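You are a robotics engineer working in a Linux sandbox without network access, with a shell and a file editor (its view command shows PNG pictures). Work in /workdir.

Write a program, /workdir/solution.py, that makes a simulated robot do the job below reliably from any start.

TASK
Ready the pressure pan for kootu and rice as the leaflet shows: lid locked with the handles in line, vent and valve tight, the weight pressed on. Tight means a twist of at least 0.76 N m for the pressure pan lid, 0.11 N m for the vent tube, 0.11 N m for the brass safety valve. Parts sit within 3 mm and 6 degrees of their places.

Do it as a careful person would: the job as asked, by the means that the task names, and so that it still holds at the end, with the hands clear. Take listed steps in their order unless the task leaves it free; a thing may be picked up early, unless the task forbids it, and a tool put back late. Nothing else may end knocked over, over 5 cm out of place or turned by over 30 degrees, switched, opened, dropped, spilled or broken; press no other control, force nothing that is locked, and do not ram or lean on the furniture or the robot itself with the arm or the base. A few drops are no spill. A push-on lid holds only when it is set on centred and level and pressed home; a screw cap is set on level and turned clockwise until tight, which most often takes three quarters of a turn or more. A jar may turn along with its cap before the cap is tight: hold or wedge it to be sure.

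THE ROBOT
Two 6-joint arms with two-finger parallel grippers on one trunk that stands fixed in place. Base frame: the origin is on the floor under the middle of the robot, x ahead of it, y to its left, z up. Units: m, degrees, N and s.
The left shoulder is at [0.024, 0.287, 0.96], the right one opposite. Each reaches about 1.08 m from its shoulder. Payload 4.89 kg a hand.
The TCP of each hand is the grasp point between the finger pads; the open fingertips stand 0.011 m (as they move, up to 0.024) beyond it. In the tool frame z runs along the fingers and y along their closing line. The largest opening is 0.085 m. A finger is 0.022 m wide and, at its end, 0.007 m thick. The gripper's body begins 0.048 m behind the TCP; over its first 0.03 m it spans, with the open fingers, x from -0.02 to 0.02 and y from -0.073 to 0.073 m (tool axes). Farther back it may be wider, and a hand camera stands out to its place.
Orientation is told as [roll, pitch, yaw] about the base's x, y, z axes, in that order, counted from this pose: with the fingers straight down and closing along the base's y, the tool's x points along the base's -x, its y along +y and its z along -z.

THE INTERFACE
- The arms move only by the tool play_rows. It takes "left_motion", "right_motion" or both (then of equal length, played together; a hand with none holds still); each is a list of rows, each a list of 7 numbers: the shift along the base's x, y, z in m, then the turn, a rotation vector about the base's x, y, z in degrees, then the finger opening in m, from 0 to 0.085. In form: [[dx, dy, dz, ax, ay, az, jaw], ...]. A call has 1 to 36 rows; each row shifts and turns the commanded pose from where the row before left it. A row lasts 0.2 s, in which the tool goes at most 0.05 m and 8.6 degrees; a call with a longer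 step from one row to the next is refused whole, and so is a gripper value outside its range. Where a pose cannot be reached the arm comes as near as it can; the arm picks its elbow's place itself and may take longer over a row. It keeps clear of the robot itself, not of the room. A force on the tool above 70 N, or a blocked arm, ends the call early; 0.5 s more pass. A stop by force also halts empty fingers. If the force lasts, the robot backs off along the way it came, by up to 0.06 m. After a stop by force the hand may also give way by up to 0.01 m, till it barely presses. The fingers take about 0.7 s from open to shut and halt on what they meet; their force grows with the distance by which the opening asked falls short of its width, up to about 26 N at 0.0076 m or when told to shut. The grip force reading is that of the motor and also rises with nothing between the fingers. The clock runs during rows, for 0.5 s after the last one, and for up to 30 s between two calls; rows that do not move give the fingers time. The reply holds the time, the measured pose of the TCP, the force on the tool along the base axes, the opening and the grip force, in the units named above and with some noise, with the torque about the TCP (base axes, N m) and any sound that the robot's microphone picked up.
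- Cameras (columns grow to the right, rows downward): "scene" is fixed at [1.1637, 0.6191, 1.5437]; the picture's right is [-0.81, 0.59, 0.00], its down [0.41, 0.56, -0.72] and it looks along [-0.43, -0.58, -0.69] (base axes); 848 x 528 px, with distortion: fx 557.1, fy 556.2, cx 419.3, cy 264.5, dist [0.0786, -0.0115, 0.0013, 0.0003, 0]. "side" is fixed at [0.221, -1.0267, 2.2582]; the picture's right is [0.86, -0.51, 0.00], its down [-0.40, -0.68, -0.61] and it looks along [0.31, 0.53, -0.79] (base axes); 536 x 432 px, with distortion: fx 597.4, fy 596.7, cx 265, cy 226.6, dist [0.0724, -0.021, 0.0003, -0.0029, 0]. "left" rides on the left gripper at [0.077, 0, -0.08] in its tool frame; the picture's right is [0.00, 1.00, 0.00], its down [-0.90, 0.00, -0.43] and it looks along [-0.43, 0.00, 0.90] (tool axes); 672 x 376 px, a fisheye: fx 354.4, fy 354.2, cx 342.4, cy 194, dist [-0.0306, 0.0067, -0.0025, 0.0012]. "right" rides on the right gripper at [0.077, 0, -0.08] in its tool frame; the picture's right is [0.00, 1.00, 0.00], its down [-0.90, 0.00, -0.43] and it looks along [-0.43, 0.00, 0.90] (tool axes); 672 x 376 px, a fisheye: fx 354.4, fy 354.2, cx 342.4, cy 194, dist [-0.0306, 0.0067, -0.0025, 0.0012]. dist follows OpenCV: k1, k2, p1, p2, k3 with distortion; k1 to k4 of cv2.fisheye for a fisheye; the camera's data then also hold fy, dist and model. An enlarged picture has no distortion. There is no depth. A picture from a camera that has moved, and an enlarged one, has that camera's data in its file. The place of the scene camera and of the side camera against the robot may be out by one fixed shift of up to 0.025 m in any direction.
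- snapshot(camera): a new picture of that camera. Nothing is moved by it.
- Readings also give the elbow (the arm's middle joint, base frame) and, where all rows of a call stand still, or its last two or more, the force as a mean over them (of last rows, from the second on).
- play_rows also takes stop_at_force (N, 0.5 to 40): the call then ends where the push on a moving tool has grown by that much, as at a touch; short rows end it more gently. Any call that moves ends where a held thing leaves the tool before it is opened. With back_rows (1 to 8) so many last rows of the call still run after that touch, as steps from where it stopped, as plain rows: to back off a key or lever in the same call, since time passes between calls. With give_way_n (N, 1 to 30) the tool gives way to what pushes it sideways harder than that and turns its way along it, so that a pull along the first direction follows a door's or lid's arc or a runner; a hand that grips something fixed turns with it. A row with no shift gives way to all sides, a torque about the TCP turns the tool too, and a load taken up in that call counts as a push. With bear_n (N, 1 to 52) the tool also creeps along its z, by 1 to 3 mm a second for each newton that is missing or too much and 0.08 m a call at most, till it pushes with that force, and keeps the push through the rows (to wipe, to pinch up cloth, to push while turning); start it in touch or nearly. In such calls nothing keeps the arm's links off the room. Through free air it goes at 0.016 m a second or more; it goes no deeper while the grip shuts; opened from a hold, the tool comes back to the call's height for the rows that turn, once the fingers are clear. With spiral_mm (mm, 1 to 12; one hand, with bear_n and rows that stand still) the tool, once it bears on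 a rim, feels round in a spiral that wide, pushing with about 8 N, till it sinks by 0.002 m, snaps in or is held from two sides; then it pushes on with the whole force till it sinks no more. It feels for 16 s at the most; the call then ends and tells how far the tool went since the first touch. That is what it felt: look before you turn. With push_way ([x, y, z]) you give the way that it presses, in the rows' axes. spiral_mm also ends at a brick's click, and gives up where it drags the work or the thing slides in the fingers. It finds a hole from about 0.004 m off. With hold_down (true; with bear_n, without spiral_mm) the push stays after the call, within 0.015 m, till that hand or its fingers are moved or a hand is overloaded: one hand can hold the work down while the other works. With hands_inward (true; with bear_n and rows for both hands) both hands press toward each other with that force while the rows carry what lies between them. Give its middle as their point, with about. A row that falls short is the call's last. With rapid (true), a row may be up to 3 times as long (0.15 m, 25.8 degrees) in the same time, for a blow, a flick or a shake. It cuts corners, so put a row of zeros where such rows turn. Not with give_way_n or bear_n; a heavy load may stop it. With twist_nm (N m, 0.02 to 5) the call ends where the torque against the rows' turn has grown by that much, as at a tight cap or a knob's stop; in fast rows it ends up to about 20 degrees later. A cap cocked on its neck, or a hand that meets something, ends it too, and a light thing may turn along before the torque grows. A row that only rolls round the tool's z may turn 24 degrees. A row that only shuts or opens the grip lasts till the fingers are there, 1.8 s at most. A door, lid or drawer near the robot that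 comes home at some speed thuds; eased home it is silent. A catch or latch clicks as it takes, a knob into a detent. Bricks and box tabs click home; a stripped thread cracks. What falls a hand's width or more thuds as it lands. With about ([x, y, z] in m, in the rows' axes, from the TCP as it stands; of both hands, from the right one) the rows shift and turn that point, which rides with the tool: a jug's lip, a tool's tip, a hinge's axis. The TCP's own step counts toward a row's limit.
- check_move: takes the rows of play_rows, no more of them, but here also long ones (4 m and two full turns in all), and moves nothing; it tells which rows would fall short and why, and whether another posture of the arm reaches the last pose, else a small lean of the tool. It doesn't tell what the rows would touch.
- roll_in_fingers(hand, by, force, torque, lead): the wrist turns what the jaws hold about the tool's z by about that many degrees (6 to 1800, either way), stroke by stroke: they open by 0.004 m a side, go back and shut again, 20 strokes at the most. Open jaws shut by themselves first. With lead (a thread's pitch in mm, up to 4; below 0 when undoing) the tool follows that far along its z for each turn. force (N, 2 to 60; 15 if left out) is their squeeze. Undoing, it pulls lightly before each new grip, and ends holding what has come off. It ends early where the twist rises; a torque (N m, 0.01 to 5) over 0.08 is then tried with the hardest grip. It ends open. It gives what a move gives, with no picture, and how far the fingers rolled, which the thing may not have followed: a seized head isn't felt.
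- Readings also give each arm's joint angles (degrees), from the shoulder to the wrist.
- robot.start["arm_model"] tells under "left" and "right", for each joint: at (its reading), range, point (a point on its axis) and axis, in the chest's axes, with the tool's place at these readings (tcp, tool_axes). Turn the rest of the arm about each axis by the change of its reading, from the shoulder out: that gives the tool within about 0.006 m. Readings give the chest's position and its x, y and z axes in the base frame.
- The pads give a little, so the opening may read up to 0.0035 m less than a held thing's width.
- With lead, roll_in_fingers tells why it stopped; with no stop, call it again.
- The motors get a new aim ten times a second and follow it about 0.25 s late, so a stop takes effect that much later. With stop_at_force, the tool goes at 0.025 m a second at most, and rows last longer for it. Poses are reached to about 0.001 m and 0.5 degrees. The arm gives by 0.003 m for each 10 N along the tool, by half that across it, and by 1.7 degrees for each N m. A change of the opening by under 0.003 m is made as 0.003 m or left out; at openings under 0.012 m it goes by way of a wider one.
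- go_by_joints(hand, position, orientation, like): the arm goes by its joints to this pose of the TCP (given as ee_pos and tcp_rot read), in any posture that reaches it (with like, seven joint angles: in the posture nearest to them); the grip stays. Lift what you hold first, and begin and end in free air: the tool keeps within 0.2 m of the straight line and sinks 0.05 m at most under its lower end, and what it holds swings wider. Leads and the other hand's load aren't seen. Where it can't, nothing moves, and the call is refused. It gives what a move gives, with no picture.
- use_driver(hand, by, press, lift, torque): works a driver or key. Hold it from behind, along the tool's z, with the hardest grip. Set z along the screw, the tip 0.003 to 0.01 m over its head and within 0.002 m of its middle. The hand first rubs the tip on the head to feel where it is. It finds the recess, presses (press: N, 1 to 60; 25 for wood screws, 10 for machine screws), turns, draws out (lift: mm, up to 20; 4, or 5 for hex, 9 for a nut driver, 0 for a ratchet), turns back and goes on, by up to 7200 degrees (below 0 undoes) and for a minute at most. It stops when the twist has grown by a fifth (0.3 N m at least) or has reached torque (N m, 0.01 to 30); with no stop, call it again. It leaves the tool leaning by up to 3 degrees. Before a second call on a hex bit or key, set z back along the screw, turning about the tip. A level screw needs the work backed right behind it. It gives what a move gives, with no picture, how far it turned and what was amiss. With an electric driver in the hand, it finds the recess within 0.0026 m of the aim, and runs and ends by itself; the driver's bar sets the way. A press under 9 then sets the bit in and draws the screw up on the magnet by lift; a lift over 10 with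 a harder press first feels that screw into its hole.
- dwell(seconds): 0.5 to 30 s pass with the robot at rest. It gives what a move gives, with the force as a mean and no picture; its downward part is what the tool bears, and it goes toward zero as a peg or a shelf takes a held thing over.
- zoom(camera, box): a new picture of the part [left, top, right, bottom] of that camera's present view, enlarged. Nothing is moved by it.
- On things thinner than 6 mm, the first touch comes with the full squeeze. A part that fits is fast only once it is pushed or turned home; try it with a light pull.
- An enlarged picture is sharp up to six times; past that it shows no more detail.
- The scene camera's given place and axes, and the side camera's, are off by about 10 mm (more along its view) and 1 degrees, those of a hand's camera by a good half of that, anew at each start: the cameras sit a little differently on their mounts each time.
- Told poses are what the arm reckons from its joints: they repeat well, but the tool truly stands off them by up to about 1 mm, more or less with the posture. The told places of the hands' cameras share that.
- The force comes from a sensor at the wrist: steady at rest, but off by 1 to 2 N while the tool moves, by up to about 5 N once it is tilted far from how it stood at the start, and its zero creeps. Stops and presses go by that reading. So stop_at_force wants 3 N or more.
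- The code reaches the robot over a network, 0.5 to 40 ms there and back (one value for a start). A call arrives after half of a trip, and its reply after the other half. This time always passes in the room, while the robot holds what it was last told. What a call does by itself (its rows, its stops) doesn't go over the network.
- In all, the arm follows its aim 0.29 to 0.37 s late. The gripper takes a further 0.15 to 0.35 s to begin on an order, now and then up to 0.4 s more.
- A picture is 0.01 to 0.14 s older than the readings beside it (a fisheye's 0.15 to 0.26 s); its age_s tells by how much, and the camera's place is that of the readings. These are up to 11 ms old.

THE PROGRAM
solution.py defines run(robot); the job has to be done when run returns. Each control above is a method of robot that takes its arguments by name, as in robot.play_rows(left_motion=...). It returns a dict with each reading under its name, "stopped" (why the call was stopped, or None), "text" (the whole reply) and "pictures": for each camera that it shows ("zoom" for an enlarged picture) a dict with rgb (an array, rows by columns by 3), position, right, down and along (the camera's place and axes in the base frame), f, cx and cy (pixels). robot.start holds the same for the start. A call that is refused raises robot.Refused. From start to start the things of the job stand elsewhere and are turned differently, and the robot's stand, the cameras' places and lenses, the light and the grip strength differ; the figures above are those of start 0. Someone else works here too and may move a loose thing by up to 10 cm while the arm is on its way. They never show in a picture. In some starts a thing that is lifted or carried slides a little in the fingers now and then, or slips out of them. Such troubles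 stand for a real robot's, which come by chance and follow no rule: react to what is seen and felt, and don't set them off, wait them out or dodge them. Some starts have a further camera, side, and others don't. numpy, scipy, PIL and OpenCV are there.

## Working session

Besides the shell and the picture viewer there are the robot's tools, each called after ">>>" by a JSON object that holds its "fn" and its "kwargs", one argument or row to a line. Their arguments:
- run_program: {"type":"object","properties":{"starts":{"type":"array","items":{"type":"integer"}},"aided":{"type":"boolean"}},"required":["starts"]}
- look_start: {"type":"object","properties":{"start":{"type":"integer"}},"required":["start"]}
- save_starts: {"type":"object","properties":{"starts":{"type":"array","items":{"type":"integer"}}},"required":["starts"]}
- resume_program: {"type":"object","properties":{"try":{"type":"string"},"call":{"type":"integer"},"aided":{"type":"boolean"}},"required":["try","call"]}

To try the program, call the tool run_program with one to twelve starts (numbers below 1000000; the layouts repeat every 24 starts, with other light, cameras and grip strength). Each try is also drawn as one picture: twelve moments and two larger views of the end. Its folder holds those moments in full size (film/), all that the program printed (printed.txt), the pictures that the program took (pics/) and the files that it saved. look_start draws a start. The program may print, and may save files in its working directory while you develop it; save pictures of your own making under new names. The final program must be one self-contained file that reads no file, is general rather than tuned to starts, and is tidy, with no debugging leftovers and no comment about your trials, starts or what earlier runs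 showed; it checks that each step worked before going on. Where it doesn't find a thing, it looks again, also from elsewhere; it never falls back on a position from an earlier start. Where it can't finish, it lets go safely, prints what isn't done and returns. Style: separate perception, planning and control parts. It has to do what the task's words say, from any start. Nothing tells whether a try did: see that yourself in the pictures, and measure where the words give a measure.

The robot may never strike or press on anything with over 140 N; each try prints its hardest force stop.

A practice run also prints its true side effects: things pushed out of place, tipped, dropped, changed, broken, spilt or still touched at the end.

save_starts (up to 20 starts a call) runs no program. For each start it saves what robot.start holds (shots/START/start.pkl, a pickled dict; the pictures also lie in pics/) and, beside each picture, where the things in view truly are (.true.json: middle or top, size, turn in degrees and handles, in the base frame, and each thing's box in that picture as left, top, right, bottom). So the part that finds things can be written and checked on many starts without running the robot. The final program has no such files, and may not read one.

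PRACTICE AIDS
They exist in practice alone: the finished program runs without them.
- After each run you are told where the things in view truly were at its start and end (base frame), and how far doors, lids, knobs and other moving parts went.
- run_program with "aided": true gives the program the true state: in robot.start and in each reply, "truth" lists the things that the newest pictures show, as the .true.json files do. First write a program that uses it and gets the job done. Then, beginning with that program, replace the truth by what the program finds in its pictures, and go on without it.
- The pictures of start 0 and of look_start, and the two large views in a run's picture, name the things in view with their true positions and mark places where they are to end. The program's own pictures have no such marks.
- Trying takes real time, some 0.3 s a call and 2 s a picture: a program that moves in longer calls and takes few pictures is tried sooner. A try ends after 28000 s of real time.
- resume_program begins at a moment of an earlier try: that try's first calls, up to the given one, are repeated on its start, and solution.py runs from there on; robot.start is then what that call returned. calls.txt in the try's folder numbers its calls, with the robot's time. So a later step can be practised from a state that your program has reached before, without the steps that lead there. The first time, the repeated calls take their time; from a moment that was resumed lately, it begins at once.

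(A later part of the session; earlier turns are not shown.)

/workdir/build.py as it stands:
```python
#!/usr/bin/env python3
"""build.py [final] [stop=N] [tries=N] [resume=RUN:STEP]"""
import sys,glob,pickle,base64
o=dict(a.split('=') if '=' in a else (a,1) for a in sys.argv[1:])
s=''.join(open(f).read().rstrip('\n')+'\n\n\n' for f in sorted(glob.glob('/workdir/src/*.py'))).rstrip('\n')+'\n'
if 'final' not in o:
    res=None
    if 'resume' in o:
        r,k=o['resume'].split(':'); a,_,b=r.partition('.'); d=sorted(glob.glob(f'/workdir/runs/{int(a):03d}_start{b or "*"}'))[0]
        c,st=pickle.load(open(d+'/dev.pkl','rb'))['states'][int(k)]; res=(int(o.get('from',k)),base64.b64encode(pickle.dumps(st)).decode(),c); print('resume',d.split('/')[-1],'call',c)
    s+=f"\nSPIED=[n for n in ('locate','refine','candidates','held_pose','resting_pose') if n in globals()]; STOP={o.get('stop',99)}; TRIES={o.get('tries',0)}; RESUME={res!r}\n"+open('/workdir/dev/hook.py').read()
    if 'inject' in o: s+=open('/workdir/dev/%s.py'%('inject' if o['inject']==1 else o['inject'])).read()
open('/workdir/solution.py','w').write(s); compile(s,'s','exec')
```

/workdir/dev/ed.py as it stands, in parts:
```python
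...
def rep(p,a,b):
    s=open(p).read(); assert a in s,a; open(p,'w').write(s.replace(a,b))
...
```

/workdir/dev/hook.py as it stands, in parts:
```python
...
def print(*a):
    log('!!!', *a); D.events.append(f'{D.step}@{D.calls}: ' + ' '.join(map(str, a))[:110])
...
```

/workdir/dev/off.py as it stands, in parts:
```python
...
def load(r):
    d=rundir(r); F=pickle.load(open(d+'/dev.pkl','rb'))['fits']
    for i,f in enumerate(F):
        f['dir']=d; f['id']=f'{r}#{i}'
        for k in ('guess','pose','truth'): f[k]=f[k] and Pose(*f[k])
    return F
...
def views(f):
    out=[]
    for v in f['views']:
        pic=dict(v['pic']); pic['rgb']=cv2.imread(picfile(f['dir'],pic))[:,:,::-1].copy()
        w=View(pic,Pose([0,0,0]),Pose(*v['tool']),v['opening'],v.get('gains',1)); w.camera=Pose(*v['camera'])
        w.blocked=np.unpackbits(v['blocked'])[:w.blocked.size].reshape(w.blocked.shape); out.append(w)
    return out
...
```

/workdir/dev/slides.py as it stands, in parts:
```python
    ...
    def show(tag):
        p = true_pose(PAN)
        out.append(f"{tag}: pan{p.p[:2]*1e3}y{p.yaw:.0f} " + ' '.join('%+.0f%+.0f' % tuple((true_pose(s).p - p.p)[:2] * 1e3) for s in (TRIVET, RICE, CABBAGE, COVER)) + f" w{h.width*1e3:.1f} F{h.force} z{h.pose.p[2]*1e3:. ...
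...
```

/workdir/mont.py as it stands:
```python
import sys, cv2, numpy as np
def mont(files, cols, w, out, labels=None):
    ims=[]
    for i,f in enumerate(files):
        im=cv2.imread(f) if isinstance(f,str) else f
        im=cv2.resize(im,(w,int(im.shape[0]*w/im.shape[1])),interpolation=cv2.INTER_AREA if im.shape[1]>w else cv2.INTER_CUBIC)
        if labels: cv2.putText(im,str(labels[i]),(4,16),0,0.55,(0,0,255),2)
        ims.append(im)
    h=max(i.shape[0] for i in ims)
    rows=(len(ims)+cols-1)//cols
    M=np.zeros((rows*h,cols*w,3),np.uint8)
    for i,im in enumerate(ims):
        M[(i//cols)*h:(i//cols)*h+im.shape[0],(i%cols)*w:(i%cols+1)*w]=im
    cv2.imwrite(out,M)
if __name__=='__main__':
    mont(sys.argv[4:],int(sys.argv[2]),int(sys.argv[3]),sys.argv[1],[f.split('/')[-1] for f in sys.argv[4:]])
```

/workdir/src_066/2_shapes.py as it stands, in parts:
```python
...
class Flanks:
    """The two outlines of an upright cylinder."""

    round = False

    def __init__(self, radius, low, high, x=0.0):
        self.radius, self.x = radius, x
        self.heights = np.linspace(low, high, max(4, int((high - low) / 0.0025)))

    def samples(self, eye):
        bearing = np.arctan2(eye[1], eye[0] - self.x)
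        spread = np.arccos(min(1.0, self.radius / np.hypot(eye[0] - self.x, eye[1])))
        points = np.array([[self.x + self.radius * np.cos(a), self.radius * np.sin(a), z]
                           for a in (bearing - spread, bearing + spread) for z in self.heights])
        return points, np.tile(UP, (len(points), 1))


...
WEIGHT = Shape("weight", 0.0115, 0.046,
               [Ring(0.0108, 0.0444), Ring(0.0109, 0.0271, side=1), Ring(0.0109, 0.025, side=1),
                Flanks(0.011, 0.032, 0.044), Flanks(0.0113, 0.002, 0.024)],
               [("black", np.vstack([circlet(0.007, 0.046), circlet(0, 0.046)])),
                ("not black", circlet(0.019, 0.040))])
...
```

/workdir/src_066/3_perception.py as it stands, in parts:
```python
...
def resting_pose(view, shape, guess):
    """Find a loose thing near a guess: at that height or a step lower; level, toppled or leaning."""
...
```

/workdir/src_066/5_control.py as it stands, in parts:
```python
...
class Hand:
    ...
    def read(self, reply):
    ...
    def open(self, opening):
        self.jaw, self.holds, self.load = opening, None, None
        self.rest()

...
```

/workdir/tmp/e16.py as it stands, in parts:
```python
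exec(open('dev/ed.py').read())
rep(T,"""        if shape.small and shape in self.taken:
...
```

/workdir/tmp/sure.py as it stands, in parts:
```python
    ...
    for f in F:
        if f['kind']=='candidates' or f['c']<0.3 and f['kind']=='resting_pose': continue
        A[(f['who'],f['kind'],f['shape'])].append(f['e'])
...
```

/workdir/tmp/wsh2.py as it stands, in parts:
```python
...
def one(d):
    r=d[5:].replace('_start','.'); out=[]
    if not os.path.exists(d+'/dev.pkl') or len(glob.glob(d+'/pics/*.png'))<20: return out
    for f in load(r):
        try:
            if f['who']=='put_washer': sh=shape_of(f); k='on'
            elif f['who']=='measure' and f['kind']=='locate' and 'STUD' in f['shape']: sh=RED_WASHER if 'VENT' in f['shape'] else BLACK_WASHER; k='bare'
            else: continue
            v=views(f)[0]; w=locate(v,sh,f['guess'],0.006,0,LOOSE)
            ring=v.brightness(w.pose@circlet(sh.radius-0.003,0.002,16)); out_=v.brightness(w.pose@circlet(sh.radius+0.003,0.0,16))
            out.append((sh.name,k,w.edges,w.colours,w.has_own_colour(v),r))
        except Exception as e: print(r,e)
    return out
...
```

View /workdir/tmp/a.png

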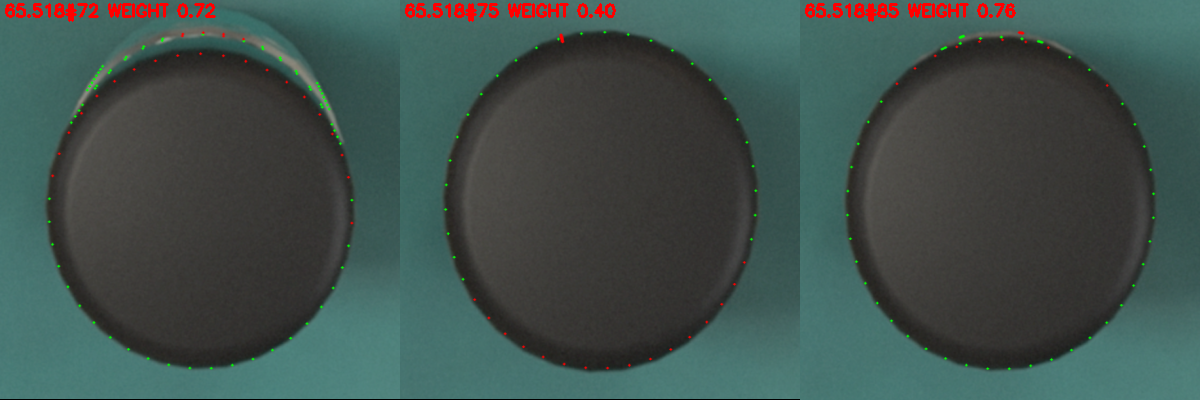

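```bash
cd /workdir; cat > tmp/e17.py <<'EOF'
exec(open('dev/ed.py').read())
rep(S,'"""The two outlines of an upright cylinder."""','"""The two outlines of an upright cylinder; from nearly along its axis, they don\'t show."""')
rep(S,"""        bearing = np.arctan2(eye[1], eye[0] - self.x)
        spread = np.arccos(min(1.0, self.radius / np.hypot(eye[0] - self.x, eye[1])))
""","""        bearing, distance = np.arctan2(eye[1], eye[0] - self.x), np.hypot(eye[1], eye[0] - self.x)
        if distance < 1.6 * self.radius:
            return np.zeros((2, 0, 3))
        spread = np.arccos(self.radius / distance)
""")
EOF
python3 tmp/e17.py; grep -n "Flanks(" src/*.py | cut -c1-140; sed -n 100,116p src/2_shapes.py; cat > tmp/wt.py <<'EOF'
import sys; sys.path.insert(0,'dev')
from off import *
import os
for d in sorted(glob.glob('runs/0[56]*_start*')):
    r=d[5:].replace('_start','.')
    if not os.path.exists(d+'/dev.pkl') or len(glob.glob(d+'/pics/*.png'))<20: continue
    for f in load(r):
        if f['kind']=='resting_pose' and f['shape']=='WEIGHT' and f['c']>.5:
            w=resting_pose(views(f)[0],WEIGHT,f['guess']); print(f['id'],'%.2f -> %.2f'%(f['e'],w.edges),(w.pose.p-f['pose'].p)*1000)
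EOF
python3 tmp/wt.py; ls runs/064_start528/pics | grep -e 'left.png' -e zoom.png | tr '\n' ' ' | cut -c 600-; echo;  ls runs/064_start526/pics | grep -e 'left.png' | tr '\n' ' '
```

```text
src/2_shapes.py:147:    return [Ring(boss, z, x), Flanks(stud, z + 0.003, z + top - 0.002, x),
src/2_shapes.py:181:    edges = [Ring(0.003, 0.042, count=24), Ring(0.0013, 0.042), Flanks(0.0046, 0.015, 0.038),
src/2_shapes.py:218:                Flanks(0.011, 0.032, 0.044), Flanks(0.0113, 0.002, 0.024)],
src/2_shapes.py:223:    [Flanks(0.0046, 0.015, 0.038)] + near_rings((0.009, 0), (0.009, 0.013), (0.003, 0.042)),
src/2_shapes.py:227:    [Flanks(0.012, 0.005, 0.010), Flanks(0.012, 0.011, 0.014), Flanks(0.0075, 0.001, 0.003)]
src/2_shapes.py:234:    [Flanks(0.0109, 0.033, 0.044), Flanks(0.01125, 0.002, 0.021)]
        self.colours = [(colour, np.array(points, float)) for colour, points in colours]
        self.marks = [(colour, np.array(points, float)) for colour, points in marks]
        self.period, self.rest_z, self.small = period, rest_z, radius < 0.03
        self.columns = columns or [(0, radius, height)]
        self.pivot = vec(0, 0, height / 2 if pivot_z is None else pivot_z)

    def samples(self, eye, round_only=False):
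        found = [edge.samples(eye) for edge in self.edges if edge.round or not round_only]
        return np.concatenate([f[0] for f in found]), np.concatenate([f[1] for f in found])


def pan_shape():
    z, edges = 0.112, [Ring(0.0841, 0.112)]
    for lug in range(0, 360, 60):
        edges += [Line([polar(0.0968, lug + a, z) for a in np.linspace(-15.4, 8.6, 7)]),
                  Line([polar(0.0898, lug + a, z) for a in np.linspace(12, 41, 7)]),
                  Line([polar(0.0968, lug + 8.6, z), polar(0.0898, lug + 11.4, z)], 0.0012),
050.505#152 0.71 -> 0.71 [0. 0. 0.]
050.507#142 0.90 -> 0.77 [-0.21  0.42  0.36]
050.508#141 0.88 -> 0.88 [0. 0. 0.]
050.509#146 0.91 -> 0.94 [-0.05  0.02  0.13]
050.510#138 0.63 -> 0.98 [ 0.    0.   -0.02]
050.511#137 0.82 -> 0.76 [-0.04  0.01  0.08]
050.513#148 0.91 -> 0.93 [-0.08 -0.07  0.29]
050.514#131 0.95 -> 0.98 [-0.01  0.01  0.24]
050.515#151 0.88 -> 0.78 [0.07 0.02 0.07]
057.508#144 0.89 -> 0.89 [0. 0. 0.]
057.516#147 0.63 -> 0.98 [-0.01 -0.01  0.23]
057.517#158 0.63 -> 0.98 [-0.    0.    0.12]
057.518#141 0.71 -> 0.71 [0. 0. 0.]
057.519#132 0.63 -> 0.98 [ 0.    0.   -0.03]
057.520#143 0.81 -> 0.81 [0. 0. 0.]
057.521#138 0.65 -> 0.98 [-0.01 -0.    0.09]
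057.522#146 0.86 -> 0.77 [-0.08  0.04  0.17]
057.523#137 0.86 -> 0.74 [-0.15 -0.07  0.28]
057.524#139 0.63 -> 0.98 [-0.   -0.    0.01]
057.525#143 0.78 -> 0.78 [0. 0. 0.]
065.518#72 0.72 -> 0.72 [0. 0. 0.]
065.518#75 0.40 -> 0.98 [0.02 0.   0.68]
065.518#80 0.40 -> 0.98 [0.03 0.01 0.7 ]
065.518#85 0.76 -> 0.96 [-0.03  0.    0.41]
37_zoom.png 239_zoom.png 269_zoom.png 271_zoom.png 273_zoom.png 275_zoom.png 277_zoom.png 283_zoom.png 290_zoom.png 292_zoom.png 294_zoom.png 300_zoom.png 309_zoom.png 311_zoom.png 317_zoom.png 329_zoom.png 331_zoom.png 333_zoom.png 335_zoom.png 337_zoom.png 339_zoom.png 344_zoom.png 351_zoom.png 353_zoom.png 355_zoom.png 360_zoom.png 369_zoom.png 371_zoom.png 373_zoom.png 375_zoom.png 377_zoom.png 382_zoom.png 

000_left.png 180_left.png 215_left.png 221_left.png 230_left.png 
```

```bash
cd /workdir; ls runs/064_start528/pics | grep -e 'left.png' | tr '\n' ' '; a=runs/064_start528/pics; b=runs/064_start526/pics; L=($(ls $a/*left.png)); python3 mont.py tmp/a.png 3 520 ${L[3]} ${L[5]} $b/221_left.png $a/300_zoom.png $a/317_zoom.png $b/230_left.png; sed -n 175,200p runs/064_start526/calls.txt | tr '\n' ';'
```

```text
000_left.png 164_left.png 200_left.png 205_left.png 222_left.png 227_left.png 175 385.3 s zoom;176 389.3 s play_rows;177 389.3 s zoom;178 392.2 s play_rows;179 392.2 s snapshot;180 394.5 s play_rows;181 396.8 s play_rows;182 398.5 s play_rows;183 403.6 s play_rows;184 403.6 s snapshot;185 405.6 s play_rows;186 407.1 s play_rows;187 409.2 s play_rows;188 411.1 s play_rows;189 412.8 s play_rows;190 414.7 s play_rows;191 418.0 s play_rows;192 418.0 s snapshot;193 427.0 s play_rows;194 427.0 s zoom;195 434.7 s play_rows;196 434.7 s zoom;197 437.0 s play_rows;198 437.0 s zoom;199 440.7 s play_rows;200 443.2 s play_rows;
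```

View /workdir/tmp/a.png

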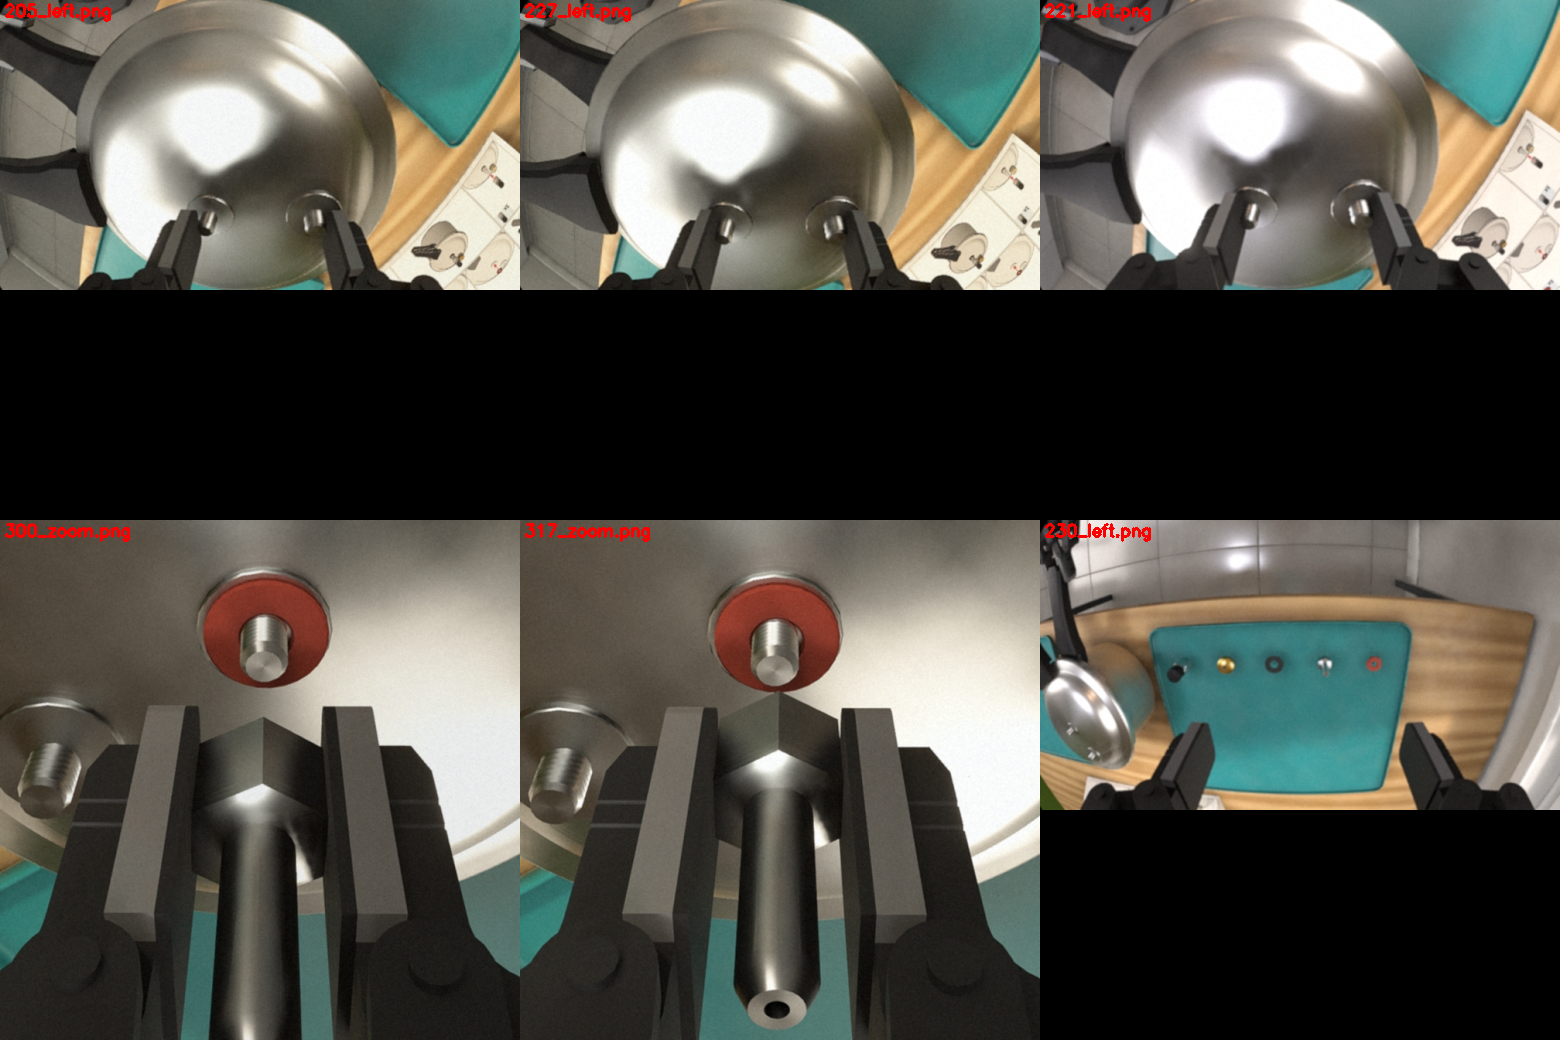

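```bash
cd /workdir; ./build.py final; rm -rf src_066; cp -r src src_066; awk 'length>112' solution.py; md5sum solution.py
```

```text
302b90816883c430f83d1190261938a6  solution.py
```

>>> {"fn": "run_program", "kwargs": {
  "starts": [538,539,540,541,542,543,544,545,546,547,548,549]
}}

```text
start 538: the program ran to its end; ended at 749 s after 299 calls; force stops 0; side effects: none; picture: runs/066_start538/film.png
truly, at the start (base frame, m): pressure pan middle [0.762, -0.1, 0.796], turned -180.0 degrees; lifting trivet middle [0.664, -0.337, 0.794], turned -87.0 degrees; rice pan middle [0.664, -0.535, 0.766], turned -87.0 degrees; cabbage pan middle [0.837, -0.346, 0.766], turned -87.0 degrees; flat pan cover middle [0.837, -0.526, 0.755], turned -87.0 degrees; red washer middle [0.637, 0.355, 0.754], turned -90.0 degrees; black washer middle [0.637, 0.215, 0.754], turned -90.0 degrees; pressure pan lid middle [0.797, 0.216, 0.769], turned -90.0 degrees; vent tube middle [0.637, 0.285, 0.765], turned -90.0 degrees; brass safety valve middle [0.637, 0.145, 0.752], turned -90.0 degrees; small whistle weight middle [0.637, 0.075, 0.767], turned -90.0 degrees; teal tray middle [0.747, -0.431, 0.746], turned -87.0 degrees; teal tray middle [0.747, 0.215, 0.748], turned -90.0 degrees
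truly, at the end (base frame, m): pressure pan middle [0.761, -0.096, 0.796], turned 179.0 degrees; lifting trivet middle [0.828, -0.096, 0.795], turned -1.0 degrees; rice pan middle [0.829, -0.098, 0.774], turned -87.0 degrees; cabbage pan middle [0.829, -0.097, 0.813], turned -87.0 degrees; flat pan cover middle [0.827, -0.097, 0.841], turned -88.0 degrees; red washer middle [0.827, -0.097, 0.884], turned -101.0 degrees; black washer middle [0.877, -0.098, 0.883], turned -35.0 degrees; pressure pan lid middle [0.763, -0.096, 0.87], turned 179.0 degrees; vent tube middle [0.827, -0.097, 0.906], turned -45.0 degrees; brass safety valve middle [0.877, -0.098, 0.892], turned 25.0 degrees; small whistle weight middle [0.827, -0.097, 0.928], turned -65.0 degrees; teal tray middle [0.747, -0.431, 0.746], turned -87.0 degrees
The lid is locked with 1.44 N m, 1.7 degrees off the line.
The vent tube is down on its washer and holds 0.18 N m.
The safety valve is down on its washer and holds 0.18 N m.
The pressure pan is ready.

start 539: the program ran to its end; ended at 824 s after 334 calls; force stops 0; side effects: none; picture: runs/066_start539/film.png
truly, at the start (base frame, m): pressure pan middle [0.85, -0.054, 0.796], turned 179.0 degrees; lifting trivet middle [0.752, -0.277, 0.794], turned -91.0 degrees; rice pan middle [0.74, -0.475, 0.766], turned -91.0 degrees; cabbage pan middle [0.925, -0.297, 0.766], turned -91.0 degrees; flat pan cover middle [0.913, -0.477, 0.755], turned -91.0 degrees; red washer middle [0.728, 0.398, 0.754], turned -87.0 degrees; black washer middle [0.734, 0.259, 0.754], turned -87.0 degrees; pressure pan lid middle [0.894, 0.266, 0.769], turned -87.0 degrees; vent tube middle [0.731, 0.329, 0.765], turned -87.0 degrees; brass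 safety valve middle [0.737, 0.189, 0.752], turned -87.0 degrees; small whistle weight middle [0.74, 0.119, 0.767], turned -87.0 degrees; teal tray middle [0.829, -0.376, 0.746], turned -91.0 degrees; teal tray middle [0.844, 0.263, 0.748], turned -87.0 degrees
truly, at the end (base frame, m): pressure pan middle [0.849, -0.051, 0.796], turned 177.0 degrees; rice pan middle [0.916, -0.054, 0.774], turned -94.0 degrees; cabbage pan middle [0.916, -0.054, 0.813], turned -94.0 degrees; flat pan cover middle [0.916, -0.055, 0.841], turned -94.0 degrees; red washer middle [0.916, -0.055, 0.884], turned -100.0 degrees; black washer middle [0.966, -0.057, 0.883], turned -77.0 degrees; pressure pan lid middle [0.852, -0.051, 0.87], turned 177.0 degrees; vent tube middle [0.916, -0.054, 0.906], turned -31.0 degrees; brass safety valve middle [0.966, -0.057, 0.892], turned 24.0 degrees; small whistle weight middle [0.916, -0.054, 0.928], turned 43.0 degrees
The lid is locked with 1.42 N m, 1.1 degrees off the line.
The vent tube is down on its washer and holds 0.18 N m.
The safety valve is down on its washer and holds 0.18 N m.
The pressure pan is ready.

start 540: the program ran to its end; ended at 793 s after 313 calls; force stops 0; side effects: none; picture: runs/066_start540/film.png
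truly, at the start (base frame, m): pressure pan middle [0.806, 0.11, 0.796], turned 179.0 degrees; lifting trivet middle [0.707, -0.133, 0.794], turned -90.0 degrees; rice pan middle [0.698, -0.331, 0.766], turned -90.0 degrees; cabbage pan middle [0.88, -0.15, 0.766], turned -90.0 degrees; flat pan cover middle [0.871, -0.33, 0.755], turned -90.0 degrees; red washer middle [0.688, 0.564, 0.754], turned -91.0 degrees; black washer middle [0.686, 0.424, 0.754], turned -91.0 degrees; pressure pan lid middle [0.846, 0.422, 0.769], turned -91.0 degrees; vent tube middle [0.687, 0.494, 0.765], turned -91.0 degrees; brass safety valve middle [0.685, 0.354, 0.752], turned -91.0 degrees; small whistle weight middle [0.684, 0.284, 0.767], turned -91.0 degrees; teal tray middle [0.786, -0.231, 0.746], turned -90.0 degrees; teal tray middle [0.796, 0.422, 0.748], turned -91.0 degrees
truly, at the end (base frame, m): pressure pan middle [0.804, 0.107, 0.796], turned 177.0 degrees; lifting trivet middle [0.871, 0.105, 0.795], turned -3.0 degrees; rice pan middle [0.871, 0.104, 0.774], turned -93.0 degrees; cabbage pan middle [0.872, 0.105, 0.813], turned -93.0 degrees; flat pan cover middle [0.871, 0.104, 0.841], turned -94.0 degrees; red washer middle [0.871, 0.104, 0.884], turned -39.0 degrees; black washer middle [0.92, 0.101, 0.883], turned -38.0 degrees; pressure pan lid middle [0.806, 0.108, 0.87], turned 177.0 degrees; vent tube middle [0.871, 0.104, 0.906], turned -34.0 degrees; brass safety valve middle [0.921, 0.101, 0.892], turned 18.0 degrees; small whistle weight middle [0.871, 0.104, 0.928], turned -37.0 degrees
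The lid is locked with 1.32 N m, 1.4 degrees off the line.
The vent tube is down on its washer and holds 0.18 N m.
The safety valve is down on its washer and holds 0.18 N m.
The pressure pan is ready.

start 541: the program ran to its end; ended at 1306 s after 402 calls; force stops 0; side effects: none; picture: runs/066_start541/film.png
truly, at the start (base frame, m): pressure pan middle [0.862, 0.0, 0.796], turned -180.0 degrees; lifting trivet middle [0.77, -0.216, 0.794], turned -89.0 degrees; rice pan middle [0.765, -0.414, 0.766], turned -89.0 degrees; cabbage pan middle [0.943, -0.23, 0.766], turned -89.0 degrees; flat pan cover middle [0.938, -0.41, 0.755], turned -89.0 degrees; red washer middle [0.731, 0.47, 0.754], turned -89.0 degrees; black washer middle [0.733, 0.33, 0.754], turned -89.0 degrees; pressure pan lid middle [0.893, 0.333, 0.769], turned -89.0 degrees; vent tube middle [0.732, 0.4, 0.765], turned -89.0 degrees; brass safety valve middle [0.734, 0.26, 0.752], turned -89.0 degrees; small whistle weight middle [0.735, 0.19, 0.767], turned -89.0 degrees
truly, at the end (base frame, m): pressure pan middle [0.859, 0.003, 0.796], turned 179.0 degrees; lifting trivet middle [0.928, 0.001, 0.795], turned -2.0 degrees; rice pan middle [0.929, 0.001, 0.774], turned -91.0 degrees; cabbage pan middle [0.929, 0.002, 0.813], turned -91.0 degrees; flat pan cover middle [0.928, 0.001, 0.841], turned -91.0 degrees; red washer middle [0.73, 0.471, 0.754], turned -89.0 degrees; black washer middle [0.732, 0.331, 0.754], turned -89.0 degrees; pressure pan lid middle [0.946, 0.175, 0.819], turned -6.0 degrees; vent tube middle [0.731, 0.401, 0.765], turned -89.0 degrees; brass safety valve middle [0.732, 0.261, 0.752], turned -89.0 degrees; small whistle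 weight middle [0.698, 0.22, 0.755], turned -139.0 degrees
Trouble: the lid slipped out of the fingers.
Trouble: the lid was not found.
Trouble: the lid was not found.
Trouble: the lid was not found.
Trouble: the lid was not found.
Trouble: the lid was not found.
Trouble: the lid was not found.
Stopped, since the lid was not found. Not done: the lid set on; the lid locked; the red washer on its stud; the vent tube tight; the black washer on its stud; the safety valve tight; the weight pressed on.

start 542: the program ran to its end; ended at 1207 s after 384 calls; force stops 0; side effects: none; picture: runs/066_start542/film.png
truly, at the start (base frame, m): pressure pan middle [0.805, 0.102, 0.796], turned 177.0 degrees; lifting trivet middle [0.719, -0.12, 0.794], turned -92.0 degrees; rice pan middle [0.702, -0.318, 0.766], turned -92.0 degrees; cabbage pan middle [0.891, -0.145, 0.766], turned -92.0 degrees; flat pan cover middle [0.874, -0.324, 0.755], turned -92.0 degrees; red washer middle [0.694, 0.578, 0.754], turned -93.0 degrees; black washer middle [0.687, 0.438, 0.754], turned -93.0 degrees; pressure pan lid middle [0.847, 0.431, 0.769], turned -93.0 degrees; vent tube middle [0.69, 0.508, 0.765], turned -93.0 degrees; brass safety valve middle [0.684, 0.368, 0.752], turned -93.0 degrees; small whistle weight middle [0.68, 0.298, 0.767], turned -93.0 degrees; teal tray middle [0.797, 0.433, 0.748], turned -93.0 degrees; teal tray middle [0.793, -0.221, 0.746], turned -92.0 degrees
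truly, at the end (base frame, m): pressure pan middle [0.795, 0.099, 0.796], turned 175.0 degrees; lifting trivet middle [0.861, 0.093, 0.795], turned 174.0 degrees; rice pan middle [0.861, 0.094, 0.774], turned -98.0 degrees; cabbage pan middle [0.861, 0.095, 0.813], turned -98.0 degrees; flat pan cover middle [0.861, 0.093, 0.841], turned -98.0 degrees; red washer middle [0.694, 0.593, 0.754], turned -90.0 degrees; black washer middle [0.694, 0.452, 0.754], turned -90.0 degrees; pressure pan lid middle [0.806, 0.158, 0.866], turned -133.0 degrees; vent tube middle [0.694, 0.522, 0.765], turned -90.0 degrees; brass safety valve middle [0.694, 0.382, 0.752], turned -90.0 degrees; small whistle weight middle [0.693, 0.312, 0.767], turned -90.0 degrees
Trouble: the lid slipped out of the fingers.
Trouble: the lid was not found.
Trouble: the lid was not found.
Trouble: the lid was not found.
Trouble: the lid was not found.
Trouble: the lid was not found.
Trouble: the lid was not found.
Stopped, since the lid was not found. Not done: the lid set on; the lid locked; the red washer on its stud; the vent tube tight; the black washer on its stud; the safety valve tight; the weight pressed on.

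start 543: the program ran to its end; ended at 763 s after 318 calls; force stops 0; side effects: none; picture: runs/066_start543/film.png
truly, at the start (base frame, m): pressure pan middle [0.762, -0.05, 0.796], turned -180.0 degrees; lifting trivet middle [0.661, -0.272, 0.794], turned -89.0 degrees; rice pan middle [0.655, -0.47, 0.766], turned -89.0 degrees; cabbage pan middle [0.834, -0.287, 0.766], turned -89.0 degrees; flat pan cover middle [0.828, -0.467, 0.755], turned -89.0 degrees; red washer middle [0.641, 0.411, 0.754], turned -89.0 degrees; black washer middle [0.644, 0.271, 0.754], turned -89.0 degrees; pressure pan lid middle [0.804, 0.275, 0.769], turned -89.0 degrees; vent tube middle [0.642, 0.341, 0.765], turned -89.0 degrees; brass safety valve middle [0.645, 0.201, 0.752], turned -89.0 degrees; small whistle weight middle [0.647, 0.131, 0.767], turned -89.0 degrees; teal tray middle [0.741, -0.368, 0.746], turned -89.0 degrees; teal tray middle [0.754, 0.273, 0.748], turned -89.0 degrees
truly, at the end (base frame, m): pressure pan middle [0.756, -0.044, 0.796], turned 179.0 degrees; lifting trivet middle [0.823, -0.045, 0.795], turned -1.0 degrees; rice pan middle [0.823, -0.047, 0.774], turned -90.0 degrees; cabbage pan middle [0.823, -0.045, 0.813], turned -90.0 degrees; flat pan cover middle [0.822, -0.045, 0.841], turned -90.0 degrees; red washer middle [0.822, -0.045, 0.884], turned -79.0 degrees; black washer middle [0.872, -0.045, 0.883], turned -33.0 degrees; pressure pan lid middle [0.758, -0.045, 0.87], turned -180.0 degrees; vent tube middle [0.822, -0.045, 0.906], turned -32.0 degrees; brass safety valve middle [0.872, -0.045, 0.892], turned -83.0 degrees; small whistle weight middle [0.822, -0.045, 0.928], turned -33.0 degrees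; teal tray middle [0.741, -0.368, 0.746], turned -89.0 degrees
The lid is locked with 1.49 N m, 2.0 degrees off the line.
The vent tube is down on its washer and holds 0.18 N m.
The safety valve is down on its washer and holds 0.18 N m.
The pressure pan is ready.

start 544: the program ran to its end; ended at 773 s after 306 calls; force stops 0; side effects: none; picture: runs/066_start544/film.png
truly, at the start (base frame, m): pressure pan middle [0.85, 0.001, 0.796], turned -179.0 degrees; lifting trivet middle [0.772, -0.22, 0.794], turned -89.0 degrees; rice pan middle [0.766, -0.418, 0.766], turned -89.0 degrees; cabbage pan middle [0.945, -0.234, 0.766], turned -89.0 degrees; flat pan cover middle [0.939, -0.414, 0.755], turned -89.0 degrees; red washer middle [0.737, 0.455, 0.754], turned -90.0 degrees; black washer middle [0.737, 0.315, 0.754], turned -90.0 degrees; pressure pan lid middle [0.897, 0.316, 0.769], turned -90.0 degrees; vent tube middle [0.737, 0.385, 0.765], turned -90.0 degrees; brass safety valve middle [0.737, 0.245, 0.752], turned -90.0 degrees; small whistle weight middle [0.737, 0.175, 0.767], turned -90.0 degrees; teal tray middle [0.847, 0.315, 0.748], turned -90.0 degrees
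truly, at the end (base frame, m): pressure pan middle [0.846, 0.006, 0.796], turned -180.0 degrees; lifting trivet middle [0.913, 0.007, 0.795], turned 0.0 degrees; rice pan middle [0.913, 0.006, 0.774], turned -88.0 degrees; cabbage pan middle [0.913, 0.008, 0.813], turned -89.0 degrees; flat pan cover middle [0.913, 0.007, 0.841], turned -89.0 degrees; red washer middle [0.913, 0.006, 0.884], turned -83.0 degrees; black washer middle [0.963, 0.006, 0.883], turned -34.0 degrees; pressure pan lid middle [0.848, 0.006, 0.87], turned -180.0 degrees; vent tube middle [0.913, 0.006, 0.906], turned -38.0 degrees; brass safety valve middle [0.963, 0.006, 0.892], turned 5.0 degrees; small whistle weight middle [0.913, 0.006, 0.928], turned 26.0 degrees
The lid is locked with 1.50 N m, 0.7 degrees off the line.
The vent tube is down on its washer and holds 0.18 N m.
The safety valve is down on its washer and holds 0.18 N m.
The pressure pan is ready.

start 545: the program ran to its end; ended at 814 s after 326 calls; force stops 0; side effects: none; picture: runs/066_start545/film.png
truly, at the start (base frame, m): pressure pan middle [0.799, 0.044, 0.796], turned -177.0 degrees; lifting trivet middle [0.714, -0.189, 0.794], turned -87.0 degrees; rice pan middle [0.715, -0.387, 0.766], turned -87.0 degrees; cabbage pan middle [0.888, -0.198, 0.766], turned -87.0 degrees; flat pan cover middle [0.887, -0.378, 0.755], turned -87.0 degrees; red washer middle [0.688, 0.502, 0.754], turned -88.0 degrees; black washer middle [0.693, 0.362, 0.754], turned -88.0 degrees; pressure pan lid middle [0.853, 0.368, 0.769], turned -88.0 degrees; vent tube middle [0.691, 0.432, 0.765], turned -88.0 degrees; brass safety valve middle [0.695, 0.292, 0.752], turned -88.0 degrees; small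 whistle weight middle [0.698, 0.222, 0.767], turned -88.0 degrees; teal tray middle [0.803, 0.366, 0.748], turned -88.0 degrees; teal tray middle [0.797, -0.283, 0.746], turned -87.0 degrees
truly, at the end (base frame, m): pressure pan middle [0.794, 0.046, 0.796], turned -178.0 degrees; lifting trivet middle [0.86, 0.047, 0.795], turned 2.0 degrees; rice pan middle [0.86, 0.047, 0.774], turned -86.0 degrees; cabbage pan middle [0.861, 0.048, 0.813], turned -84.0 degrees; flat pan cover middle [0.86, 0.049, 0.841], turned -85.0 degrees; red washer middle [0.86, 0.048, 0.884], turned -77.0 degrees; black washer middle [0.91, 0.05, 0.883], turned -33.0 degrees; pressure pan lid middle [0.796, 0.046, 0.87], turned -178.0 degrees; vent tube middle [0.86, 0.048, 0.906], turned -43.0 degrees; brass safety valve middle [0.91, 0.05, 0.892], turned -86.0 degrees; small whistle weight middle [0.86, 0.048, 0.928], turned -34.0 degrees
Trouble: the cover is no longer where it was seen.
The lid is locked with 1.30 N m, 1.5 degrees off the line.
The vent tube is down on its washer and holds 0.18 N m.
The safety valve is down on its washer and holds 0.18 N m.
The pressure pan is ready.

start 546: the program ran to its end; ended at 762 s after 302 calls; force stops 0; side effects: none; picture: runs/066_start546/film.png
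truly, at the start (base frame, m): pressure pan middle [0.759, -0.017, 0.796], turned 178.0 degrees; lifting trivet middle [0.653, -0.233, 0.794], turned -89.0 degrees; rice pan middle [0.647, -0.431, 0.766], turned -89.0 degrees; cabbage pan middle [0.827, -0.248, 0.766], turned -89.0 degrees; flat pan cover middle [0.82, -0.428, 0.755], turned -89.0 degrees; red washer middle [0.638, 0.446, 0.754], turned -90.0 degrees; black washer middle [0.638, 0.306, 0.754], turned -90.0 degrees; pressure pan lid middle [0.798, 0.306, 0.769], turned -90.0 degrees; vent tube middle [0.638, 0.376, 0.765], turned -90.0 degrees; brass safety valve middle [0.638, 0.236, 0.752], turned -90.0 degrees; small whistle weight middle [0.638, 0.166, 0.767], turned -90.0 degrees; teal tray middle [0.733, -0.33, 0.746], turned -89.0 degrees; teal tray middle [0.748, 0.306, 0.748], turned -90.0 degrees
truly, at the end (base frame, m): pressure pan middle [0.759, -0.013, 0.796], turned 178.0 degrees; lifting trivet middle [0.826, -0.016, 0.795], turned -2.0 degrees; rice pan middle [0.825, -0.015, 0.774], turned -90.0 degrees; cabbage pan middle [0.825, -0.015, 0.813], turned -91.0 degrees; flat pan cover middle [0.825, -0.014, 0.841], turned -91.0 degrees; red washer middle [0.825, -0.015, 0.884], turned -101.0 degrees; black washer middle [0.875, -0.017, 0.883], turned -37.0 degrees; pressure pan lid middle [0.761, -0.014, 0.87], turned 179.0 degrees; vent tube middle [0.825, -0.015, 0.906], turned -33.0 degrees; brass safety valve middle [0.875, -0.017, 0.892], turned -95.0 degrees; small whistle weight middle [0.825, -0.015, 0.928], turned -35.0 degrees; teal tray middle [0.733, -0.33, 0.746], turned -89.0 degrees; teal tray middle [0.748, 0.306, 0.748], turned -90.0 degrees
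The lid is locked with 1.40 N m, 2.5 degrees off the line.
The vent tube is down on its washer and holds 0.18 N m.
The safety valve is down on its washer and holds 0.18 N m.
The pressure pan is ready.

start 547: the program ran to its end; ended at 790 s after 309 calls; force stops 0; side effects: none; picture: runs/066_start547/film.png
truly, at the start (base frame, m): pressure pan middle [0.797, 0.007, 0.796], turned 176.0 degrees; lifting trivet middle [0.713, -0.223, 0.794], turned -89.0 degrees; rice pan middle [0.706, -0.421, 0.766], turned -89.0 degrees; cabbage pan middle [0.886, -0.238, 0.766], turned -89.0 degrees; flat pan cover middle [0.879, -0.419, 0.755], turned -89.0 degrees; red washer middle [0.676, 0.466, 0.754], turned -87.0 degrees; black washer middle [0.683, 0.326, 0.754], turned -87.0 degrees; pressure pan lid middle [0.842, 0.334, 0.769], turned -87.0 degrees; vent tube middle [0.679, 0.396, 0.765], turned -87.0 degrees; brass safety valve middle [0.686, 0.256, 0.752], turned -87.0 degrees; small whistle weight middle [0.689, 0.186, 0.767], turned -87.0 degrees; teal tray middle [0.792, 0.331, 0.748], turned -87.0 degrees
truly, at the end (base frame, m): pressure pan middle [0.792, 0.012, 0.796], turned 175.0 degrees; lifting trivet middle [0.859, 0.008, 0.795], turned -5.0 degrees; rice pan middle [0.858, 0.006, 0.774], turned -95.0 degrees; cabbage pan middle [0.859, 0.008, 0.813], turned -94.0 degrees; flat pan cover middle [0.859, 0.007, 0.841], turned -95.0 degrees; red washer middle [0.858, 0.007, 0.884], turned -76.0 degrees; black washer middle [0.909, 0.002, 0.883], turned -31.0 degrees; pressure pan lid middle [0.794, 0.012, 0.87], turned 175.0 degrees; vent tube middle [0.859, 0.007, 0.906], turned -37.0 degrees; brass safety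 valve middle [0.908, 0.002, 0.892], turned 3.0 degrees; small whistle weight middle [0.859, 0.007, 0.928], turned -33.0 degrees
The lid is locked with 1.47 N m, 0.4 degrees off the line.
The vent tube is down on its washer and holds 0.18 N m.
The safety valve is down on its washer and holds 0.18 N m.
The pressure pan is ready.

start 548: the program ran to its end; ended at 770 s after 308 calls; force stops 0; side effects: none; picture: runs/066_start548/film.png
truly, at the start (base frame, m): pressure pan middle [0.807, 0.044, 0.796], turned 179.0 degrees; lifting trivet middle [0.725, -0.172, 0.794], turned -93.0 degrees; rice pan middle [0.704, -0.369, 0.766], turned -93.0 degrees; cabbage pan middle [0.897, -0.2, 0.766], turned -93.0 degrees; flat pan cover middle [0.877, -0.379, 0.755], turned -93.0 degrees; red washer middle [0.687, 0.505, 0.754], turned -90.0 degrees; black washer middle [0.687, 0.365, 0.754], turned -90.0 degrees; pressure pan lid middle [0.847, 0.366, 0.769], turned -90.0 degrees; vent tube middle [0.687, 0.435, 0.765], turned -90.0 degrees; brass safety valve middle [0.687, 0.295, 0.752], turned -90.0 degrees; small whistle weight middle [0.687, 0.225, 0.767], turned -90.0 degrees; teal tray middle [0.797, -0.274, 0.746], turned -93.0 degrees
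truly, at the end (base frame, m): pressure pan middle [0.802, 0.046, 0.796], turned 177.0 degrees; lifting trivet middle [0.869, 0.043, 0.795], turned 177.0 degrees; rice pan middle [0.869, 0.042, 0.774], turned -97.0 degrees; cabbage pan middle [0.869, 0.042, 0.813], turned -97.0 degrees; flat pan cover middle [0.869, 0.044, 0.841], turned -97.0 degrees; red washer middle [0.868, 0.043, 0.884], turned -101.0 degrees; black washer middle [0.918, 0.041, 0.883], turned 33.0 degrees; pressure pan lid middle [0.804, 0.046, 0.87], turned 177.0 degrees; vent tube middle [0.869, 0.043, 0.906], turned -104.0 degrees; brass safety valve middle [0.919, 0.041, 0.892], turned -96.0 degrees; small whistle weight middle [0.869, 0.043, 0.928], turned -35.0 degrees
The lid is locked with 1.57 N m, 1.6 degrees off the line.
The vent tube is down on its washer and holds 0.18 N m.
The safety valve is down on its washer and holds 0.18 N m.
The pressure pan is ready.

start 549: the program ran to its end; ended at 846 s after 325 calls; force stops 0; side effects: none; picture: runs/066_start549/film.png
truly, at the start (base frame, m): pressure pan middle [0.862, 0.0, 0.796], turned -180.0 degrees; lifting trivet middle [0.762, -0.238, 0.794], turned -86.0 degrees; rice pan middle [0.766, -0.436, 0.766], turned -86.0 degrees; cabbage pan middle [0.936, -0.244, 0.766], turned -86.0 degrees; flat pan cover middle [0.938, -0.424, 0.755], turned -86.0 degrees; red washer middle [0.726, 0.462, 0.754], turned -86.0 degrees; black washer middle [0.736, 0.322, 0.754], turned -86.0 degrees; pressure pan lid middle [0.896, 0.334, 0.769], turned -86.0 degrees; vent tube middle [0.731, 0.392, 0.765], turned -86.0 degrees; brass safety valve middle [0.741, 0.253, 0.752], turned -86.0 degrees; small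 whistle weight middle [0.746, 0.183, 0.767], turned -86.0 degrees; teal tray middle [0.846, -0.33, 0.746], turned -86.0 degrees
truly, at the end (base frame, m): pressure pan middle [0.859, 0.004, 0.796], turned 179.0 degrees; lifting trivet middle [0.925, 0.004, 0.795], turned -1.0 degrees; rice pan middle [0.926, 0.004, 0.774], turned -85.0 degrees; cabbage pan middle [0.926, 0.004, 0.813], turned -87.0 degrees; flat pan cover middle [0.926, 0.003, 0.841], turned -87.0 degrees; red washer middle [0.925, 0.003, 0.884], turned 13.0 degrees; black washer middle [0.976, 0.002, 0.883], turned -6.0 degrees; pressure pan lid middle [0.862, 0.004, 0.87], turned 179.0 degrees; vent tube middle [0.926, 0.003, 0.906], turned 23.0 degrees; brass safety valve middle [0.976, 0.002, 0.892], turned -5.0 degrees; small whistle weight middle [0.926, 0.003, 0.928], turned 30.0 degrees
The lid is locked with 1.42 N m, 1.1 degrees off the line.
The vent tube is down on its washer and holds 0.18 N m.
The safety valve is down on its washer and holds 0.18 N m.
The pressure pan is ready.
```

```bash
cd /workdir; for s in 541 542; do mkdir -p tmp/keep/066_start$s; cp runs/066_start$s/pics/* tmp/keep/066_start$s/; ls runs/066_start$s/pics | grep 'left.png' | head -8| tr '\n' ' '; sed -n 158,178p runs/066_start$s/calls.txt | tr '\n' ';'; echo; done; echo; cat runs/0[3-6]*/printed.txt runs/0[3-6]*/log.txt | grep -c "lid is locked"; for d in runs/0[2-6]*; do f=$d/log.txt; [ -f $f ] || f=$d/printed.txt; grep -h -o -E "the [a-z ]+ (slipped out|has slid|is not seen well)" $f | tr '\n' ';' | sed "s|^\(.\)|${d#runs/} \1|; s/the //g"; [ -n "$(grep -E 'slipped out|has slid|not seen well' $f)" ] && echo; done
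```

```text
000_left.png 162_left.png 197_left.png 208_left.png 210_left.png 215_left.png 217_left.png 219_left.png 158 358.0 s play_rows;159 358.0 s zoom;160 362.0 s play_rows;161 362.0 s zoom;162 364.8 s play_rows;163 364.8 s snapshot;164 367.0 s play_rows;165 368.7 s play_rows;166 370.4 s play_rows;167 374.9 s play_rows;168 376.4 s play_rows;169 378.2 s play_rows;170 380.4 s play_rows;171 380.4 s zoom;172 386.6 s play_rows;173 386.6 s snapshot;174 396.7 s play_rows;175 396.7 s snapshot;176 405.1 s play_rows;177 405.1 s zoom;178 412.2 s play_rows;
000_left.png 143_left.png 175_left.png 177_left.png 179_left.png 188_left.png 199_left.png 202_left.png 158 346.5 s play_rows;159 351.4 s play_rows;160 353.0 s play_rows;161 354.8 s play_rows;162 356.9 s play_rows;163 356.9 s zoom;164 363.4 s play_rows;165 363.4 s snapshot;166 373.6 s play_rows;167 373.7 s snapshot;168 380.1 s play_rows;169 380.1 s snapshot;170 387.8 s play_rows;171 387.9 s snapshot;172 397.3 s play_rows;173 397.4 s snapshot;174 405.1 s play_rows;175 405.1 s snapshot;176 414.3 s play_rows;177 414.3 s snapshot;178 422.0 s play_rows;

169
020_start23 cover slipped out;
021_start18 trivet slipped out;cover slipped out;lid slipped out;
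021_start19 trivet slipped out;cover slipped out;lid slipped out;
021_start20 trivet slipped out;cover slipped out;lid slipped out;
021_start21 trivet slipped out;cover slipped out;lid slipped out;
022_start18 lid slipped out;red washer slipped out;
024_start60 trivet slipped out;lid slipped out;lid slipped out;lid slipped out;
024_start68 lid slipped out;
024_start70 rice pan slipped out;weight slipped out;
025_start110 cabbage pan slipped out;
025_start111 lid slipped out;
025_start69 cabbage pan slipped out;lid slipped out;
026_start138 cover slipped out;
026_start139 lid slipped out;
030_start244 rice pan has slid;
030_start245 rice pan is not seen well;rice pan slipped out;cabbage pan slipped out;
030_start246 lid slipped out;
030_start247 rice pan has slid;lid is not seen well;
030_start249 trivet has slid;rice pan has slid;rice pan has slid;safety valve slipped out;
030_start250 rice pan slipped out;
030_start251 trivet slipped out;
031_start244 trivet has slid;
032_start276 rice pan slipped out;black washer has slid;
032_start280 rice pan is not seen well;
032_start282 rice pan is not seen well;
032_start285 rice pan has slid;rice pan has slid;rice pan has slid;rice pan is not seen well;rice pan is not seen well;rice pan is not seen well;rice pan is not seen well;
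032_start287 cover slipped out;
035_start112 trivet slipped out;weight slipped out;
035_start284 lid slipped out;
035_start301 cover slipped out;
035_start307 trivet slipped out;
036_start60 cabbage pan slipped out;
039_start60 cabbage pan slipped out;
040_start60 cabbage pan has slid;
041_start408 lid slipped out;
041_start409 cabbage pan slipped out;
041_start411 trivet slipped out;cabbage pan slipped out;cabbage pan has slid;lid slipped out;
041_start413 trivet has slid;lid slipped out;
041_start417 cover slipped out;safety valve has slid;
043_start428 cabbage pan slipped out;
043_start430 cabbage pan slipped out;lid slipped out;safety valve slipped out;
049_start430 safety valve slipped out;
050_start504 cabbage pan slipped out;
050_start512 lid slipped out;
050_start513 vent tube has slid;
050_start515 cabbage pan slipped out;
057_start506 safety valve slipped out;
057_start508 cabbage pan slipped out;cabbage pan is not seen well;
057_start522 trivet has slid;
064_start526 cover slipped out;lid slipped out;
064_start527 trivet slipped out;
064_start528 lid is not seen well;vent tube is not seen well;
064_start529 trivet has slid;
066_start541 lid slipped out;
066_start542 lid slipped out;
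```

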